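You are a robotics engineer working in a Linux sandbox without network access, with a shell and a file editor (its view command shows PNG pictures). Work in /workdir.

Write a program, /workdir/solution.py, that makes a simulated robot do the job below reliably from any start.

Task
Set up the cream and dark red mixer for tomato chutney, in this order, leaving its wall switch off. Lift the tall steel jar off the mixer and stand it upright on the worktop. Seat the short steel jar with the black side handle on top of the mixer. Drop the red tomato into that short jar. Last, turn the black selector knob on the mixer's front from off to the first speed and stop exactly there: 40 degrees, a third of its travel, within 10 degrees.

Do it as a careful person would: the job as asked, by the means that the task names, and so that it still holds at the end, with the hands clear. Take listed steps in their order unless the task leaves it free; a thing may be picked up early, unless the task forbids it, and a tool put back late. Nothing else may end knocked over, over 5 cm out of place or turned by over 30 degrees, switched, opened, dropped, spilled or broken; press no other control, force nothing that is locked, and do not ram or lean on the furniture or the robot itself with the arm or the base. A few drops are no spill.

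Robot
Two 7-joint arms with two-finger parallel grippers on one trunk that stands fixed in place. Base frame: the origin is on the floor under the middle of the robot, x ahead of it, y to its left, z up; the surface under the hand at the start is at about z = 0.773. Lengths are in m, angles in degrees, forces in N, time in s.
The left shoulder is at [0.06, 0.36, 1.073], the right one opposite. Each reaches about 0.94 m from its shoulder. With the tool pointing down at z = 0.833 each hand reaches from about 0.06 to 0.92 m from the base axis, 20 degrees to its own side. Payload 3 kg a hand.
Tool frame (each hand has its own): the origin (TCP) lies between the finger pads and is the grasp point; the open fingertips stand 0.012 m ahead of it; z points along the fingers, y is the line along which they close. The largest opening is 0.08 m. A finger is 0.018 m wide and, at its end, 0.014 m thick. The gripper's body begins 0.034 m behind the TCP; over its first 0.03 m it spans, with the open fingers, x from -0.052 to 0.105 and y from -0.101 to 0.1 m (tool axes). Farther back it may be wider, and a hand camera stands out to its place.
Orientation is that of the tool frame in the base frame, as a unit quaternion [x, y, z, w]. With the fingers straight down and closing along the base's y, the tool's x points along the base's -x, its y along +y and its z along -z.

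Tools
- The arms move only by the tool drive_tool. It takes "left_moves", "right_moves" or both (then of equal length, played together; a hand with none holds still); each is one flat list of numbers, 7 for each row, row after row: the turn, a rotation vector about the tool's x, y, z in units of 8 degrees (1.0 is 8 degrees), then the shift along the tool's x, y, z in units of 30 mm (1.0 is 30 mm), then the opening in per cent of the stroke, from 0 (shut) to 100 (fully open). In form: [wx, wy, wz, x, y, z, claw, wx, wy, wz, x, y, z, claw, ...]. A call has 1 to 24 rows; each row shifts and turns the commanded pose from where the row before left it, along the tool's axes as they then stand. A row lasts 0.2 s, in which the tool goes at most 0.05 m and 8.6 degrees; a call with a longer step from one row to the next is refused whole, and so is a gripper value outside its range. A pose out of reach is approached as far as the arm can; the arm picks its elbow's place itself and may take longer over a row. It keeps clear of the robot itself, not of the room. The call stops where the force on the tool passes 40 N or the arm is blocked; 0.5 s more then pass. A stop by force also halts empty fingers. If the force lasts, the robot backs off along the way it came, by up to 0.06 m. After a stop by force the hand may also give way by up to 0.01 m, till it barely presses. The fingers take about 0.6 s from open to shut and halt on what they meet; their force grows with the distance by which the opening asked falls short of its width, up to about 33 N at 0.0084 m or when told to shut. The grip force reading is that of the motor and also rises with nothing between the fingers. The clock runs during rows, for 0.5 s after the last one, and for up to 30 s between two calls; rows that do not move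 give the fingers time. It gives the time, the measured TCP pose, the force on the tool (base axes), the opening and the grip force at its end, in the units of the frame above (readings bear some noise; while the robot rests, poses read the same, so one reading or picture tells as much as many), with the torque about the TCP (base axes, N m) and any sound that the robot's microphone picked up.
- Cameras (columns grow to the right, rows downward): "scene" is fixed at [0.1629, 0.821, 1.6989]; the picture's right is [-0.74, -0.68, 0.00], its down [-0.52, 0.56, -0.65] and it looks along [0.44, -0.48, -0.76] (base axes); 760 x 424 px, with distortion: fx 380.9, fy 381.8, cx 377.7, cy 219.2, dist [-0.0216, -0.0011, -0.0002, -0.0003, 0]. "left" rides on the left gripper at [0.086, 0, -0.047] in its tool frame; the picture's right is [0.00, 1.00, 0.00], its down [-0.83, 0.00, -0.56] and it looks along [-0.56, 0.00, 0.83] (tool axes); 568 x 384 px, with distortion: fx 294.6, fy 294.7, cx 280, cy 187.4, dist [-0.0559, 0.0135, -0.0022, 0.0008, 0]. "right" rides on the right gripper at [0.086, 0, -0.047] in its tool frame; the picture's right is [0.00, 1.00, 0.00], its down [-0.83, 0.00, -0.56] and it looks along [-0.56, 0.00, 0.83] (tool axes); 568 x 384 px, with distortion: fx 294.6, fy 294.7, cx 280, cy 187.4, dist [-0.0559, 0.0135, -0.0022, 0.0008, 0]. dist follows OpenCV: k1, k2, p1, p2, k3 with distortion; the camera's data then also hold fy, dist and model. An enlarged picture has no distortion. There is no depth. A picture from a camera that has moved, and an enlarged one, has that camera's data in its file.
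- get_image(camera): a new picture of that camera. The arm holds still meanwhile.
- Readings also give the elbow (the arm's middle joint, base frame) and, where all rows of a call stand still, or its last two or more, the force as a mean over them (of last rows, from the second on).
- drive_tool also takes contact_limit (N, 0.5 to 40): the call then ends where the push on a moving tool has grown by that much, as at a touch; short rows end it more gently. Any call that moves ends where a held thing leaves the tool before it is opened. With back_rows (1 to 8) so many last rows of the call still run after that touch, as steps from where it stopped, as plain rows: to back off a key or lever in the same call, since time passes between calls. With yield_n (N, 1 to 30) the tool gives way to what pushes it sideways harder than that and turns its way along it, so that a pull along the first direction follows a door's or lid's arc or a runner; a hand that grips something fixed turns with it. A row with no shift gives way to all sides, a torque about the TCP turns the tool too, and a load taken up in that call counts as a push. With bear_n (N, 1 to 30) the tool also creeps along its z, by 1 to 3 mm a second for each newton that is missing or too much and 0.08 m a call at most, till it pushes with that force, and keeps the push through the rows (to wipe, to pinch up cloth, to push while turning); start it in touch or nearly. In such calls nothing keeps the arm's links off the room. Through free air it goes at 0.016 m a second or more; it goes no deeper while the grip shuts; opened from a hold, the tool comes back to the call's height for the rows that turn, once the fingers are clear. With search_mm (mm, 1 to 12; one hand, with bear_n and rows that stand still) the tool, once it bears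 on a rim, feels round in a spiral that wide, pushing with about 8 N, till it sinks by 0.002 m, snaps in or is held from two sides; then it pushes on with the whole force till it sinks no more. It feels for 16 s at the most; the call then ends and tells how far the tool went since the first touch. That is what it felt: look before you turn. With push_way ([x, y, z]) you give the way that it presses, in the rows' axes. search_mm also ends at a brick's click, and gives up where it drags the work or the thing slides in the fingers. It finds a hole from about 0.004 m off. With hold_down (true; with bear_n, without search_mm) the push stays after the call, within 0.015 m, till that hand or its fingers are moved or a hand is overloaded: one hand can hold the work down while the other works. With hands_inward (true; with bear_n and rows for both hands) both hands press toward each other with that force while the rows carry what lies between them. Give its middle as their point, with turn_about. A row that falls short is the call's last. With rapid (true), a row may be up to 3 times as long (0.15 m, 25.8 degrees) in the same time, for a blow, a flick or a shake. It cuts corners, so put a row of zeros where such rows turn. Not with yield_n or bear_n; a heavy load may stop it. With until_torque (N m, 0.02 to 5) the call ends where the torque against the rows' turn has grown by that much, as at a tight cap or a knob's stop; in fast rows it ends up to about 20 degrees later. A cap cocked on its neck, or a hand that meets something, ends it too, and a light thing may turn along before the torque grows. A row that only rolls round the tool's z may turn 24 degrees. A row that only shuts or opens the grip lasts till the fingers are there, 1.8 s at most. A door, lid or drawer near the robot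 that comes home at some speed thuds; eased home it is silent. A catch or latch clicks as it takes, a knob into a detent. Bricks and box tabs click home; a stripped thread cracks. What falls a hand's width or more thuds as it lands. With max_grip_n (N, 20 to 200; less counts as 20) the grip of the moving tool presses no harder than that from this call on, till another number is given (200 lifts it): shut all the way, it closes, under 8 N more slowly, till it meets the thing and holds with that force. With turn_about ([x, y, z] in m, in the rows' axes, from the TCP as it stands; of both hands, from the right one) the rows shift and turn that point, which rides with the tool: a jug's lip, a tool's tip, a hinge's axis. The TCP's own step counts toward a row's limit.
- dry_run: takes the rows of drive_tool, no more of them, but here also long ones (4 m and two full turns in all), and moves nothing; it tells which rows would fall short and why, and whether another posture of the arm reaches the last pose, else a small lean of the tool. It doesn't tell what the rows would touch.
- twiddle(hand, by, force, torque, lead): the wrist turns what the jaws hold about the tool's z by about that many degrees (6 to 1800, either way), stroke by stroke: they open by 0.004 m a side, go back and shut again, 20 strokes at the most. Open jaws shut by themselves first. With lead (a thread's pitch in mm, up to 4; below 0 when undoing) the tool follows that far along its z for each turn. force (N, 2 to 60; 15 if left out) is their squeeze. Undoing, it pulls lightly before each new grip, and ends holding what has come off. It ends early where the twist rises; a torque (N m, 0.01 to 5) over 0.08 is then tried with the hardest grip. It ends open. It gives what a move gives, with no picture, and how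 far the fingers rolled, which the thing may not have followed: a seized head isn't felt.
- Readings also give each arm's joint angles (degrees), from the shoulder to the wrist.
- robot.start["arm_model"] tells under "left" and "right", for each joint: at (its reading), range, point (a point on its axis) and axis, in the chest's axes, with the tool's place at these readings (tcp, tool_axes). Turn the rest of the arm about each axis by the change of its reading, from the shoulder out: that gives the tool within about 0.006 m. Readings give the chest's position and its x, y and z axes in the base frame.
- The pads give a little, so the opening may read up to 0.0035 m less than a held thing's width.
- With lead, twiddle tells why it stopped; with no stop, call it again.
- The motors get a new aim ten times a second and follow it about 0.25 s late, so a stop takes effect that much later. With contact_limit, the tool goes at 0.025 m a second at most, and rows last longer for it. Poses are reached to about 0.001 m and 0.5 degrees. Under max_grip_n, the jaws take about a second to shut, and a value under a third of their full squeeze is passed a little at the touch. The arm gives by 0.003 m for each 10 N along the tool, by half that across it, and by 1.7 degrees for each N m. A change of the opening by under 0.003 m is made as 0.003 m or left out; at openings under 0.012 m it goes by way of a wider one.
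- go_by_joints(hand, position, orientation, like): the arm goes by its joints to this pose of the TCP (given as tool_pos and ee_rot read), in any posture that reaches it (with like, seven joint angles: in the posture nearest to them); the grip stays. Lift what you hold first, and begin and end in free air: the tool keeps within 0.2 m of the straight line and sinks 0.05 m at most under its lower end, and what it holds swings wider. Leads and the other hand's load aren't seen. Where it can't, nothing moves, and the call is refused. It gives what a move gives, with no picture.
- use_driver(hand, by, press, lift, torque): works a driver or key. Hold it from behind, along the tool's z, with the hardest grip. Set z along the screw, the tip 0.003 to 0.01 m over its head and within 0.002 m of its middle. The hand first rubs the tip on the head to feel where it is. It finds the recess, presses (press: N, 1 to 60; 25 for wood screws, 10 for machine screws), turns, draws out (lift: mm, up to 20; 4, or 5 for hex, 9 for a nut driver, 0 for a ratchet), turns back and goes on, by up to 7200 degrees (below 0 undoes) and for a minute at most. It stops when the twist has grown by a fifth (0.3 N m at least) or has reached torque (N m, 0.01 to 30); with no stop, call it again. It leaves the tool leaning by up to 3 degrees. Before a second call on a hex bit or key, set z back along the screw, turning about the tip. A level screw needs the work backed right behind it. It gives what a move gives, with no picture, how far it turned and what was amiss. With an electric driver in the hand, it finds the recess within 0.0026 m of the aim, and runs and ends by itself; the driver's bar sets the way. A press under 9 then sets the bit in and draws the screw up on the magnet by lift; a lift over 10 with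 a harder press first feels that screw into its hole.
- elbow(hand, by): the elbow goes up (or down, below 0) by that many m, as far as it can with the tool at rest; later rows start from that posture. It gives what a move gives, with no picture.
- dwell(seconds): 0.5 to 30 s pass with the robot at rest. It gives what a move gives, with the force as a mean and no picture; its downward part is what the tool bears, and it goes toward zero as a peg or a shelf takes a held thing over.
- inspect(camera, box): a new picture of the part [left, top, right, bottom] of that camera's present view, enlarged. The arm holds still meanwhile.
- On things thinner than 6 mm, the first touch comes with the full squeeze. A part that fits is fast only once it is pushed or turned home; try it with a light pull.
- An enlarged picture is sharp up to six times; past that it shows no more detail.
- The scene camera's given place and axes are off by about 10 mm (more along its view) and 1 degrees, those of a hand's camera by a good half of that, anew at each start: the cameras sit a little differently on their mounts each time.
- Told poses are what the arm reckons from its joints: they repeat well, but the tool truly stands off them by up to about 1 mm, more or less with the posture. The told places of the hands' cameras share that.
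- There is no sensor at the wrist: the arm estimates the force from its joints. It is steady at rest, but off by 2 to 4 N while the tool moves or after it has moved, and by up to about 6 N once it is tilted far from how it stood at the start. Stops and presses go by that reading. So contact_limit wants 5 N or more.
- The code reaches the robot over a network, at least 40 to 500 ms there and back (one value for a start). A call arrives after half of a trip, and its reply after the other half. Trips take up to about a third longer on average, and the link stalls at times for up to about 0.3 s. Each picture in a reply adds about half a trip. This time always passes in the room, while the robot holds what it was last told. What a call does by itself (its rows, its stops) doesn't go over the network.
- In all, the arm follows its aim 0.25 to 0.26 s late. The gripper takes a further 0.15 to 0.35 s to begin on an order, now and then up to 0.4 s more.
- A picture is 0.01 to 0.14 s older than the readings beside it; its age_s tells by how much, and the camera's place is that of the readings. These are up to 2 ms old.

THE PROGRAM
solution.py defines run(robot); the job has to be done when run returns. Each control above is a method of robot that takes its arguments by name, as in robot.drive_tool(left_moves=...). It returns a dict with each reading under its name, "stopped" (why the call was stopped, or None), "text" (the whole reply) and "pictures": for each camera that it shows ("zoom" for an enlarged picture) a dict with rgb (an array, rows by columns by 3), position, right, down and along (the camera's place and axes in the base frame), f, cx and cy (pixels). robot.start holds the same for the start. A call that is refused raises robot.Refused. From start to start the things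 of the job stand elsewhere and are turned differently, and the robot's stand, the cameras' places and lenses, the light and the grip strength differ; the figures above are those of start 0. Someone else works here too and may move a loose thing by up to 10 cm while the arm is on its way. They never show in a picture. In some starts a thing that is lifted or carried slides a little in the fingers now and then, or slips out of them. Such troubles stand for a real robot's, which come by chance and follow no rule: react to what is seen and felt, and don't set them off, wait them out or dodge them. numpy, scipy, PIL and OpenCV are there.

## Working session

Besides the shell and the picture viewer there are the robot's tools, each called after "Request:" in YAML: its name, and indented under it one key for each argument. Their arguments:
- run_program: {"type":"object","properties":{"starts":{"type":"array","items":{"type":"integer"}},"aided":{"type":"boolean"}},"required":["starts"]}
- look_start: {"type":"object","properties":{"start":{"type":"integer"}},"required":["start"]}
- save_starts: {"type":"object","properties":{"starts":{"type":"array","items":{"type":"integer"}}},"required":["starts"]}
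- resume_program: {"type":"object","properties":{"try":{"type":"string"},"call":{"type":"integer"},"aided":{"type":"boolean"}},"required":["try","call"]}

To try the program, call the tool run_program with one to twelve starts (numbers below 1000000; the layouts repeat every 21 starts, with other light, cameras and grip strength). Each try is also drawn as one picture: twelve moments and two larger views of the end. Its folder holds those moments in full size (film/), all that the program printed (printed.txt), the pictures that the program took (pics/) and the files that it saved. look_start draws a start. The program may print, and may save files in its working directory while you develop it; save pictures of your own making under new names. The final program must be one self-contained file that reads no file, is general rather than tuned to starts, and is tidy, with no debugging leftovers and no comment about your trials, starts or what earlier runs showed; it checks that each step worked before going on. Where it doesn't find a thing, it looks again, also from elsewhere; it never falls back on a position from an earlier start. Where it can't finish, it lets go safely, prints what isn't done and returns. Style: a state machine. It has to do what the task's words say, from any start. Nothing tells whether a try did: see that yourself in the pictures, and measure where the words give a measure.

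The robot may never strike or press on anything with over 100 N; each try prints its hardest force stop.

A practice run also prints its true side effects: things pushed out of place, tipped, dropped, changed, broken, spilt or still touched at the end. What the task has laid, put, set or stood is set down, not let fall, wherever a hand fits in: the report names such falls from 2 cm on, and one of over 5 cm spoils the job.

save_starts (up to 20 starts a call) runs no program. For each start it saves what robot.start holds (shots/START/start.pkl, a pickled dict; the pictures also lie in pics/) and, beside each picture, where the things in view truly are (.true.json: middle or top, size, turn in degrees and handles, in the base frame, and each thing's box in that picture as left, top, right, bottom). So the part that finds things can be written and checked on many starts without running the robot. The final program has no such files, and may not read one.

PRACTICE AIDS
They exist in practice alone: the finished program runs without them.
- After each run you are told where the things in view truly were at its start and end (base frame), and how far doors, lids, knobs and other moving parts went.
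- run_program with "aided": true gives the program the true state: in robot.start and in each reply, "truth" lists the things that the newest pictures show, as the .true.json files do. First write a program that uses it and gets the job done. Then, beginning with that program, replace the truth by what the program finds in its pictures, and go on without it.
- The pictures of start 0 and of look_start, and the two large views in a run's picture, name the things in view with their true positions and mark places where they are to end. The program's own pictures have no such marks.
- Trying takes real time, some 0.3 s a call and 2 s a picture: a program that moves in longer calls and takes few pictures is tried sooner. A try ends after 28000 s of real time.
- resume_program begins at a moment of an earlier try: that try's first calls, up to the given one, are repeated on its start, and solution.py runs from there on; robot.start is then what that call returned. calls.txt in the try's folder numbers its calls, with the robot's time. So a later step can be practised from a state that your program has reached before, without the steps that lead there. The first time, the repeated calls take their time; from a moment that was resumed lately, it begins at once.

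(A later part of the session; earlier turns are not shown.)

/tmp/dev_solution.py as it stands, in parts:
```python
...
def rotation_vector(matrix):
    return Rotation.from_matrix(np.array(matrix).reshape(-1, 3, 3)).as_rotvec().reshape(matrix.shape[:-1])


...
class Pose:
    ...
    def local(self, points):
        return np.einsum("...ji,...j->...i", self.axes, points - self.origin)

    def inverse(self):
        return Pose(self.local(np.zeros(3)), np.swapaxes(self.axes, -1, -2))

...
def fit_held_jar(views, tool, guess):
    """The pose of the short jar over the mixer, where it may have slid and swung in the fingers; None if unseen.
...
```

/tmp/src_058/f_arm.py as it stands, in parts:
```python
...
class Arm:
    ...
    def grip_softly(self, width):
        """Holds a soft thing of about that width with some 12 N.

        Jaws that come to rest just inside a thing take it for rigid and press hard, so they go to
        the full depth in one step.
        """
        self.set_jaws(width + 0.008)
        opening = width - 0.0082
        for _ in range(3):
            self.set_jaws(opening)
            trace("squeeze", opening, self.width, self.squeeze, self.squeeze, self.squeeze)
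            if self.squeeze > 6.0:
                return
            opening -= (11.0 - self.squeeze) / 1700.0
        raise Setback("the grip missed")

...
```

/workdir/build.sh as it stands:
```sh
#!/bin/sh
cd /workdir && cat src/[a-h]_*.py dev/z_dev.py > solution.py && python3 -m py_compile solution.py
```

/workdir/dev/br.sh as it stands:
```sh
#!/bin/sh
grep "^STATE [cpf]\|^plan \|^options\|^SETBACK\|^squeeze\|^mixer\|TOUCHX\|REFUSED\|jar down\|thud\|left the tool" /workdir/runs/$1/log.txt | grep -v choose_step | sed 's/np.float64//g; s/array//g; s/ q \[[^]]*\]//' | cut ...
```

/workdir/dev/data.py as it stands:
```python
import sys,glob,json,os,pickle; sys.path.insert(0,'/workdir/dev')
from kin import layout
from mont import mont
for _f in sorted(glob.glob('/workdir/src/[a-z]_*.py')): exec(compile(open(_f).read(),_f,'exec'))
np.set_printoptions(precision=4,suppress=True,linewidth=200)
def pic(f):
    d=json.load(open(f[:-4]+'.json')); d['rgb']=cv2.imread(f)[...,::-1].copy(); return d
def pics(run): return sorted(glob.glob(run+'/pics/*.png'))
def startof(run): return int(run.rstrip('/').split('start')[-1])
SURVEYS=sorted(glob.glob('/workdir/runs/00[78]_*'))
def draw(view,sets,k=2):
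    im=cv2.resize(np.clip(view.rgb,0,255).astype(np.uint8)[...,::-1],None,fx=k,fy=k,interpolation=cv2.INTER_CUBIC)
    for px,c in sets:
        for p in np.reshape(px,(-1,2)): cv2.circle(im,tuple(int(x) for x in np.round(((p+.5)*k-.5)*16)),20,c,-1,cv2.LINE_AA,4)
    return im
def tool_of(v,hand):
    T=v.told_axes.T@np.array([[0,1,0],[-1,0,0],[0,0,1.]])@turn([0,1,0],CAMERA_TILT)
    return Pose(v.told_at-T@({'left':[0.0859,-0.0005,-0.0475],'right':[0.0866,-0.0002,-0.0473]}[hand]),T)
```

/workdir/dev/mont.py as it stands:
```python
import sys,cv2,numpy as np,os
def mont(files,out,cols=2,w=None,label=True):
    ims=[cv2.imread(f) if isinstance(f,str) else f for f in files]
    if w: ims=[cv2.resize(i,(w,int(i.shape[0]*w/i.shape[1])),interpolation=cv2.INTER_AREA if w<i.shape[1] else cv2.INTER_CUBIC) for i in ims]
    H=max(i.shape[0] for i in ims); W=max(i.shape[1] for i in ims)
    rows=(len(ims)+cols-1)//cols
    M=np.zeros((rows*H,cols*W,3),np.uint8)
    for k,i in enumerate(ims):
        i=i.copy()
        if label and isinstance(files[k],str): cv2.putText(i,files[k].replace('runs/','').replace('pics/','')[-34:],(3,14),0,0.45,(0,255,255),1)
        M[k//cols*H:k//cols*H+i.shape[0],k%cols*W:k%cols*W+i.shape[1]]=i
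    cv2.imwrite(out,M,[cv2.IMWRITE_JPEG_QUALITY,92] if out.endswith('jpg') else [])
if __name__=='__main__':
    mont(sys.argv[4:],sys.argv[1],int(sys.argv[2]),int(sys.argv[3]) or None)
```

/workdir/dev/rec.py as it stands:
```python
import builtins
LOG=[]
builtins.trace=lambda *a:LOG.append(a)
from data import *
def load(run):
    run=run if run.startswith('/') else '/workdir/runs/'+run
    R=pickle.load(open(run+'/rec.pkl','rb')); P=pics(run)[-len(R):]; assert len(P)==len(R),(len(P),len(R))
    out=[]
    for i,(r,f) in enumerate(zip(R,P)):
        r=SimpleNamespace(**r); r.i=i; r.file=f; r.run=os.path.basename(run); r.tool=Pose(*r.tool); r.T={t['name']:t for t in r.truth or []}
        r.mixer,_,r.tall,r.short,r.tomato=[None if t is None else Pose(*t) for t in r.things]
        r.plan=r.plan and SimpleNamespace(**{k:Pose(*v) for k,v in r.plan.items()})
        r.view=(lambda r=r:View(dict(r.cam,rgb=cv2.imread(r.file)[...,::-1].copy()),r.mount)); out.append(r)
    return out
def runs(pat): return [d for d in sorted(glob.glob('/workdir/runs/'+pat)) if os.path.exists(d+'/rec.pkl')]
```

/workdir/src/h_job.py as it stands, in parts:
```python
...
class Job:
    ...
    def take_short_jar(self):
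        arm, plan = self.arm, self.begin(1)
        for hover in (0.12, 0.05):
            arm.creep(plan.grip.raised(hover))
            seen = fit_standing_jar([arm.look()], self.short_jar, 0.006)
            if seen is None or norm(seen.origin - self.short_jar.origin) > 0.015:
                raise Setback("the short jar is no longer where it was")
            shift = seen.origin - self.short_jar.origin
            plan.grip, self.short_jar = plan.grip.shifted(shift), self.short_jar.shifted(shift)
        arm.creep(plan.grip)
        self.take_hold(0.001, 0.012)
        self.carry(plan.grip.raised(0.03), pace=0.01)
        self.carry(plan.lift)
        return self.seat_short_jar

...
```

```bash
cd /workdir; ./build.sh; cat > /tmp/t6.py <<'E'
from rec import *
from mont import mont
ims=[]
for run in ('045_start10','051_start97','058_start223'):
    R=[r for r in load(run) if r.state=='survey'][-6:]
    ims+=[R[k].file for k in (0,2,4)]
mont(ims,'/tmp/m6.jpg',3,500)
E
cd dev; PYTHONPATH=.:$PYTHONPATH python /tmp/t6.py; cat ../src/e_room.py
```

```text
# ---------------------------------------------------------------- what stands on the worktop

CELL = 0.01
GRID_X, GRID_Y, GRID_Z = np.arange(-0.70, 0.20, CELL), np.arange(-0.62, 0.66, CELL), np.arange(0.0, 0.83, CELL)
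GRID = vectors(GRID_X[:, None], GRID_Y, 0.0)
LAYERS = np.r_[-0.78, -0.4, -0.2, -0.12, -0.06, 0.0, np.arange(0.02, 0.39, 0.012)]


def texture(view):
    """Local contrast of a hand camera's picture; NaN where the open fingers show."""
    contrast = np.tanh((blur(view.shade, 1.3) - blur(view.shade, 6.0)) / 0.15)
    columns, rows = ((np.arange(view.size[k]) - view.middle[k]) / view.focal[k] for k in (0, 1))
    contrast[(rows[:, None] > 0.30) & (np.abs(columns) > 0.28)] = np.nan
    return contrast


def sweep(view, views, textures, worktop):
    """Heights above the worktop of what `view` shows, at a third of its size; NaN where unsure."""
    columns, rows = np.meshgrid(np.arange(1, view.size[0], 3), np.arange(1, view.size[1], 3))
    rays = view.rays(np.stack([columns, rows], -1)).reshape(rows.shape + (3,))
    own, agreement = textures[view][rows, columns], []
    for height in LAYERS:
        points = view.at + rays * (worktop + height - view.at[2]) / np.minimum(rays[..., 2:], -0.1)
        matches = []
        for other in (other for other in views if other is not view):
            seen = cv2.remap(textures[other], other.project(points).astype(np.float32), None,
                             cv2.INTER_LINEAR, borderValue=np.nan)
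            blind = np.isnan(seen + own)
            a, b = np.where(blind, 0, seen), np.where(blind, 0, own)
            match = 2 * blur(a * b, 2.0) / (blur(a * a + b * b, 2.0) + 0.004)
            matches.append(np.where(blur(blind.astype(np.float32), 1.4) > 0.1, 0, match))
        agreement.append(np.sort(matches, 0)[-2:].mean(0))
    return np.where(np.max(agreement, 0) > 0.65, LAYERS[np.argmax(agreement, 0)], np.nan).astype(np.float32)


def relief(views, mixer):
    """On the grid: how high things stand, and where there is worktop."""
    textures = {view: texture(view) for view in views}
    on, through = np.zeros((2, len(LAYERS)) + GRID.shape[:2])
    for view in views:
        heights = sweep(view, views, textures, mixer.origin[2])
        for k in np.flatnonzero(LAYERS >= 0):
            pixels = (view.project(mixer.place(GRID + LAYERS[k] * UP)) - 1.0) / 3.0
            seen = cv2.remap(heights, pixels.astype(np.float32), None, cv2.INTER_NEAREST, borderValue=np.nan)
            on[k] += np.abs(seen - LAYERS[k]) < 0.013
            through[k] += seen < LAYERS[k] - 0.013
    solid = (on >= 2) & (on > through)
    pieces, _ = ndimage.label(solid & (LAYERS > 0.025)[:, None, None], np.ones((3, 3, 3)))
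    sizeable = (pieces > 0) & (np.bincount(pieces.ravel())[pieces] >= 20)
    heights = (sizeable * (LAYERS - 0.008)[:, None, None]).max(0)
    level_top = np.pad(solid[LAYERS == 0][0] | (heights > 0), 8)
    level_top = ndimage.binary_closing(ndimage.binary_opening(level_top, iterations=2), iterations=5)
    return heights, ndimage.binary_fill_holes(level_top)[8:-8, 8:-8]


# Things of known shape as upright cylinders: x in the thing's own axes, radius, height.
MIXER_SHAPE = [(0.0, 0.104, 0.05), (0.0, 0.094, 0.11), (0.0, 0.083, 0.16), (0.0, 0.068, COLLAR_TOP)]
KNOB_SHAPE = [(-0.105, 0.024, 0.09)]
TALL_SHAPE = [(0.0, 0.071, 0.19), (0.0, 0.018, 0.213), (0.095, 0.025, 0.165)]
HANDLE_SHAPE = [(0.068, 0.012, 0.096), (0.092, 0.013, 0.096)]
SHORT_SHAPE = [(0.0, 0.055, 0.107)] + HANDLE_SHAPE
TOMATO_SHAPE = [(0.0, 0.028, 0.046)]

# Boxes in the mixer's axes that the arms keep out of, since the survey may miss what is thin, dark or overhead.
KEEP_OUT = {"wall": ((0.145, -1.0, -1.0), (1.0, 1.0, 1.0)),
            "shelf": ((-0.05, -1.0, 0.815), (1.0, 1.0, 1.0)),
            "hood": ((-0.33, -1.0, 0.815), (1.0, -0.2, 1.0)),
            "hob": ((-0.36, -1.0, -1.0), (1.0, -0.21, 0.09)),
            "pots": ((-0.435, -1.0, -1.0), (1.0, -0.295, 0.30)),
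            "pot handles": ((-0.435, -1.0, 0.2), (-0.32, -0.235, 0.30)),
            "near utensils": ((-0.135, 0.275, -1.0), (1.0, 1.0, 0.19)),
            "far utensils": ((-0.30, 0.425, -1.0), (1.0, 1.0, 0.21))}


def posts(shape, pose):
    """A shape's cylinders where `pose` puts them, each as the middle of its top and its radius."""
    return [(pose.place([x, 0.0, height]), radius) for x, radius, height in shape] if pose else []


def post_distance(points, top, radius):
    beside, above = norm((points - top)[..., :2]) - radius, (points - top)[..., 2]
    return np.hypot(np.maximum(beside, 0), np.maximum(above, 0)) + np.minimum(np.maximum(beside, above), 0)


class Room:
    """Distances to what stands round the mixer: a relief of the clutter, and posts for the known things."""

    def __init__(self, mixer, heights=np.zeros(GRID.shape[:2])):
        self.frame, self.posts = mixer, []
        cells = vectors(GRID_X[:, None, None], GRID_Y[:, None], GRID_Z)
        solid = GRID_Z <= heights[..., None] + 0.004
        for low, high in KEEP_OUT.values():
            solid |= ((cells > low) & (cells < high)).all(-1)
        self.field = ndimage.distance_transform_edt(~solid, CELL)

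    def plus(self, *more):
        room = copy.copy(self)
        room.posts = sum(more, self.posts)
        return room

    def distance(self, points):
        cells = (self.frame.local(points) - [GRID_X[0], GRID_Y[0], 0.0]) / CELL
        distance = ndimage.map_coordinates(self.field, np.moveaxis(cells, -1, 0), order=1, mode="nearest")
        for post in self.posts:
            distance = np.minimum(distance, post_distance(points, *post))
        return distance


def clutter(heights, mixer, known):
    """A relief without the known things, slimmed by the margin that stereo matching adds."""
    heights = ndimage.grey_erosion(heights, footprint=ndimage.generate_binary_structure(2, 1))
    for top, radius in known:
        near = norm((mixer.place(GRID) - top)[..., :2]) < radius + 0.032
        height = mixer.local(top)[2]
        heights = np.where(near & (heights < min(height + 0.03, 1.4 * height)), 0.0, heights)
    return heights
```

View /tmp/m6.jpg

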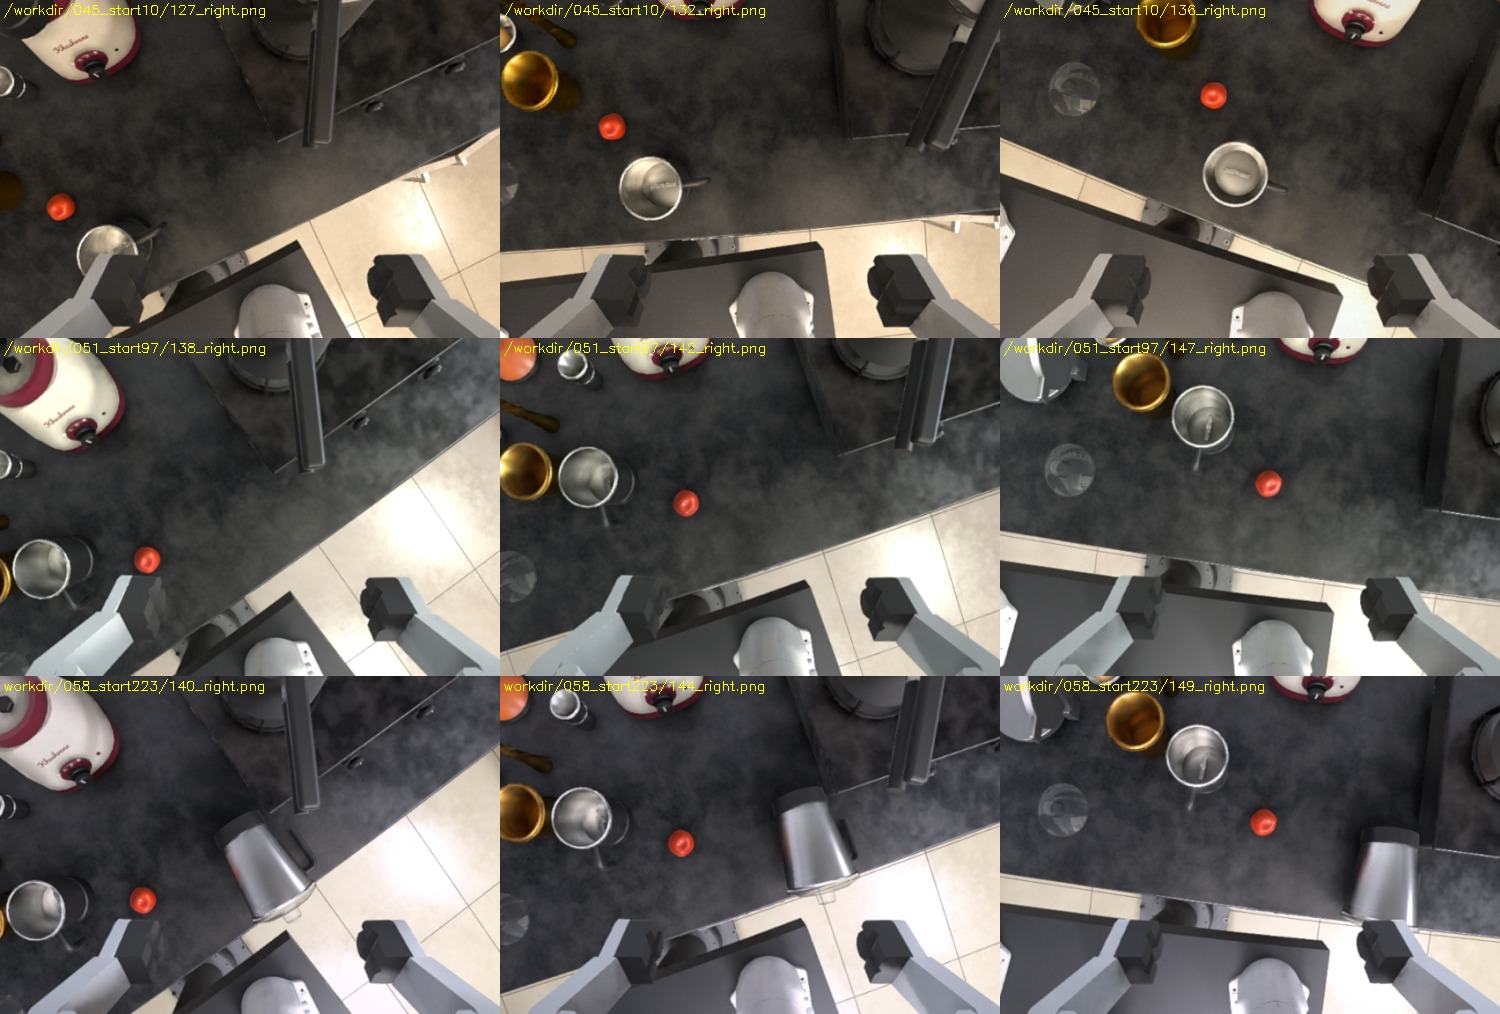

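```bash
cd /workdir; cat > /tmp/t7.py <<'E'
from rec import *
out=[]
for run in runs('04[5-9]*')+runs('05[0-8]*'):
    R=[r for r in load(run) if r.state=='seat_short_jar']
    if len(R)<2: continue
    a,r=R[:2]; held=r.plan.grip.inverse()@r.short
    j=fit_held_jar([a.view(),r.view()],r.tool,r.tool@held)
    if j is None: print('none',run); continue
    d=j.local(r.tool.origin)-held.inverse().origin
    sw=np.degrees(rotation_vector((r.tool.inverse()@j).axes@held.axes.T))
    out.append((round(1000*d[2],1),round(sw[1]),r.run.replace('_start',':')))
out.sort(); print([o[0] for o in out]); print(out[-8:]); print(sorted(out,key=lambda o:-abs(o[1]))[:8])
E
cd dev; PYTHONPATH=.:$PYTHONPATH python /tmp/t7.py | sed 's/np.float64//g; s/[()]//g'
```

```text
[-3.0, -2.5, -2.4, -2.4, -2.2, -2.2, -2.0, -2.0, -1.8, -1.8, -1.7, -1.7, -1.6, -1.6, -1.5, -1.5, -1.5, -1.4, -1.4, -1.4, -1.3, -1.2, -1.2, -1.2, -1.1, -1.0, -1.0, -0.9, -0.9, -0.9, -0.9, -0.8, -0.8, -0.7, -0.7, -0.7, -0.5, -0.5, -0.5, -0.5, -0.4, -0.4, -0.3, -0.3, -0.3, -0.3, -0.2, -0.1, -0.1, 0.1, 0.2, 0.3, 0.3, 0.3, 0.5, 0.6, 0.6, 0.7, 0.7, 1.1, 1.7, 2.3, 3.9, 6.0, 9.8, 12.9, 14.4]
[1.1, 1, '046:10', 1.7, -1, '056:219', 2.3, 0, '056:218', 3.9, 0, '051:80', 6.0, -3, '045:18', 9.8, 3, '051:92', 12.9, 1, '056:215', 14.4, 3, '058:219']
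[-0.8, 3, '058:221', 0.7, 3, '047:50', 6.0, -3, '045:18', 9.8, 3, '051:92', 14.4, 3, '058:219', -1.4, 2, '048:46', -1.4, 2, '048:63', 0.1, 2, '051:89']
```

```bash
cd /workdir; grep -h "^plan drop" runs/05[68]*/log.txt | sed 's/np.float64//g' | awk '{print $(NF-4)}' | sort | uniq -c | tr '\n' ' '; echo; grep -h "^squeeze" runs/05[68]*/log.txt | awk '{printf "%.0f ", $4}'; echo; dev/br.sh 058_start219 | cut -c1-150; sed -n '/^def red_balls/,$p' src/d_things.py
```

```text
     10 (50.0),      13 (60.0),       4 (70.0),       4 (80.0),       2 (90.0), 
8 15 14 7 17 14 15 12 9 14 15 14 10 12 15 16 12 11 12 20 11 13 
STATE find_mixer
STATE park_other_arm
STATE calibrate
mixer [0.8362 0.0772 0.7836] 5.1943 3 2 [-0.0054  0.0164  0.0011 -0.0017  0.0007 -0.0145]
options {'take_tall_jar': (-3.18), 'change_arms': (-1.45)}
STATE change_arms
STATE park_other_arm
STATE calibrate
mixer [0.8357 0.0785 0.7836] 5.3056 3 2 [ 0.0068  0.0008 -0.0023  0.0043  0.0019  0.0008]
options {'take_tall_jar': (-0.78)}
plan stand the tall jar on the worktop 1440 -0.7792 31.835 2.8201 7.7045 [('grip', (55.0), (-90.0)), ('place', (55.0), (-94.0))]
tall jar down 0.0013
options {'take_short_jar': (-0.22)}
plan seat the short jar on the mixer 1820 -0.2177 33.7245 1.9991 6.4824 [('grip', (60.0), (-46.0)), ('place', (60.0), (-110.0))]
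short jar down 0.0013
options {'take_tomato': (-0.4)}
plan drop the tomato into the short jar 3024 -0.3951 28.7616 1.3943 0.7377 [('grip', (60.0), (81.0)), ('place', (65.0), (70.0))]
squeeze 0.0467 0.0499 14.9 14.9 14.9
options {'turn_knob': (-0.51)}
plan turn the knob to the first speed 63 -0.515 19.0015 0.6424 0.9062 [('grip', (65.0), (95.0))]
def red_balls(view, worktop):
    """For each round red patch of a tomato's size: its middle, and points on its outline."""
    mask = ndimage.binary_opening(ndimage.binary_fill_holes(tomato_red(view)), iterations=2)
    for contour in cv2.findContours(mask.astype(np.uint8), cv2.RETR_EXTERNAL, cv2.CHAIN_APPROX_NONE)[0]:
        rays = view.rays(cv2.convexHull(contour).astype(float))
        axis = unit(np.linalg.lstsq(rays, np.ones(len(rays)), rcond=None)[0])
        distance = (worktop + TOMATO_MIDDLE - view.at[2]) / min(axis[2], -1e-3)
        radii = distance * norm(np.cross(rays, axis)) / TOMATO_RADIUS
        if len(radii) >= 8 and abs(radii.mean() - 1.0) < 0.2 and radii.std() < 0.12:
            yield view.at + distance * axis, view.at + distance * rays


def find_tomato(views, worktop):
    """The middle of the red ball on which most views agree; None if no two do."""
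    found = np.reshape([middle for view in views for middle, _ in red_balls(view, worktop)], (-1, 3))
    together = norm(found[:, None] - found) < 0.008
    if not len(found) or together.sum(1).max() < 2:
        return None
    return found[together[together.sum(1).argmax()]].mean(0)


def tomato_in_jar(view, foot):
    x, y = span(0.036, 0.002)[:, None], span(0.036, 0.002)
    red = view.lay_out((view.red > 0.25 * view.rgb[..., 0] + 6.0).astype(np.float32), foot + vectors(x, y, 0.06))
    trace("red share", np.nan_to_num(red)[np.hypot(x, y) < 0.036].mean())
    return np.nan_to_num(red)[np.hypot(x, y) < 0.036].mean() > 0.08


def read_knob(view, mixer):
    """Degrees by which the white mark on the knob's face is turned clockwise from upright; None if unseen."""
    face = vectors(0.0, span(0.02, 0.0002)[:, None], span(0.02, 0.0002))
    pale, hub = np.nan_to_num(view.lay_out(view.rgb.min(2), mixer.place(KNOB_FACE + face))), norm(face) < 0.009
    labels, _ = ndimage.label(pale > 0.45 * pale[hub].max() + 0.55 * np.median(pale[hub]) + 5.0)
    if not labels[hub].any():
        return None
    mark = face[labels == 1 + np.bincount(labels[hub])[1:].argmax()]
    _, sizes, ways = np.linalg.svd((mark - mark.mean(0)) / np.sqrt(len(mark)), full_matrices=False)
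    trace("mark", len(mark), sizes, mark.mean(0))
    if len(mark) < 60 or not 0.0025 < sizes[0] < 0.005 or sizes[1] > 0.0014:
        return None
    way = ways[0] * np.sign(ways[0] @ mark.mean(0))
    return np.degrees(np.arctan2(-way[1], way[2]))
```

```bash
cd /workdir; for r in runs/05[68]*; do g=$(sed -n '/STATE take_tall/,$p' $r/log.txt | grep -m1 " w 0.03" | sed 's/.* g //; s/ q.*//'); sed -n '/STATE take_tomato/,$p' $r/log.txt | grep -A4 "^squeeze" | grep "^squeeze\|drive" | sed 's/.* w /w /; s/ q .*//; s/^squeeze \(\S*\) \(\S*\) \(\S*\).*/| \1 \2 \3/' | tr '\n' ' ' | sed "s/^/$(basename $r) G$g /; s/ g / /g" | cut -c1-150; echo; done
```

```text
056_start210 G31.5 | 0.0462 0.0484 8.3 w 0.0484 7.7 w 0.046 0.0 

056_start211 G32.0 | 0.0441 0.0465 14.6 w 0.0465 14.7 w 0.0465 15.0 w 0.0462 14.7 

056_start212 G38.7 | 0.0448 0.0473 14.0 w 0.0472 13.7 w 0.0472 13.1 w 0.0472 13.4 

056_start213 G40.4 | 0.0471 0.0489 7.3 w 0.0488 7.3 w 0.0488 7.1 w 0.0489 7.7 

056_start214 G37.2 | 0.0438 0.0473 16.8 w 0.047 16.6 w 0.047 16.6 w 0.047 16.7 

056_start215 G41.3 | 0.0447 0.0473 13.9 w 0.0473 13.8 w 0.0473 13.8 

056_start216 G36.8 | 0.0441 0.048 15.1 w 0.048 14.9 w 0.048 14.8 w 0.048 14.8 

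056_start217 G39.4 | 0.0449 0.0477 11.6 w 0.0477 11.5 w 0.0477 11.7 w 0.0477 11.9 

056_start218 G29.2 | 0.046 0.0488 9.3 w 0.0488 8.8 w 0.0488 8.8 w 0.0488 9.5 


056_start220 G42.8 | 0.0438 0.0455 13.7 w 0.0455 13.3 w 0.0455 13.1 

058_start219 G40.4 | 0.0467 0.0499 14.9 w 0.0499 14.7 w 0.0499 15.0 w 0.0499 14.5 

058_start221 G28.7 | 0.0472 0.0501 13.6 w 0.0475 0.1 w 0.0724 0.0 | 0.0448 0.0471 9.6 w 0.0471 9.1 w 0.0471 9.1 w 0.0471 9.2 

058_start222 G44.7 | 0.0438 0.0455 11.6 w 0.0455 11.5 w 0.0455 11.3 w 0.0455 11.6 


058_start224 G43.1 | 0.0456 0.048 15.4 w 0.0446 0.5 w 0.0716 0.1 | 0.0436 0.0463 15.8 w 0.0461 15.1 w 0.0461 15.6 w 0.0461 16.3 

058_start225 G31.2 | 0.0452 0.0473 11.7 w 0.0475 12.4 w 0.0475 12.2 w 0.0473 12.2 

058_start226 G28.7 | 0.0463 0.0497 11.1 w 0.0497 11.2 w 0.0497 11.3 w 0.0497 10.8 

058_start227 G33.4 | 0.0439 0.0464 11.6 w 0.0464 11.8 w 0.0464 11.0 w 0.0464 10.6 

058_start228 G36.4 | 0.0428 0.0457 19.7 w 0.0457 19.4 w 0.0457 19.1 

058_start229 G41.2 | 0.0455 0.0473 11.0 w 0.047 13.1 w 0.047 13.1 

058_start230 G35.3 | 0.0448 0.0477 12.7 w 0.0477 12.5 w 0.0477 12.4 
```

```bash
cd /workdir; sed -i 's/opening = width - 0.0082/opening = width - 0.008/' src/f_arm.py; grep -n "LID_DOME" src/g_plan.py; ./build.sh
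```

```text
81:    height = LID_DOME + 0.012 * np.sin(np.radians(pitch)) + 0.009 * np.cos(np.radians(pitch))
```

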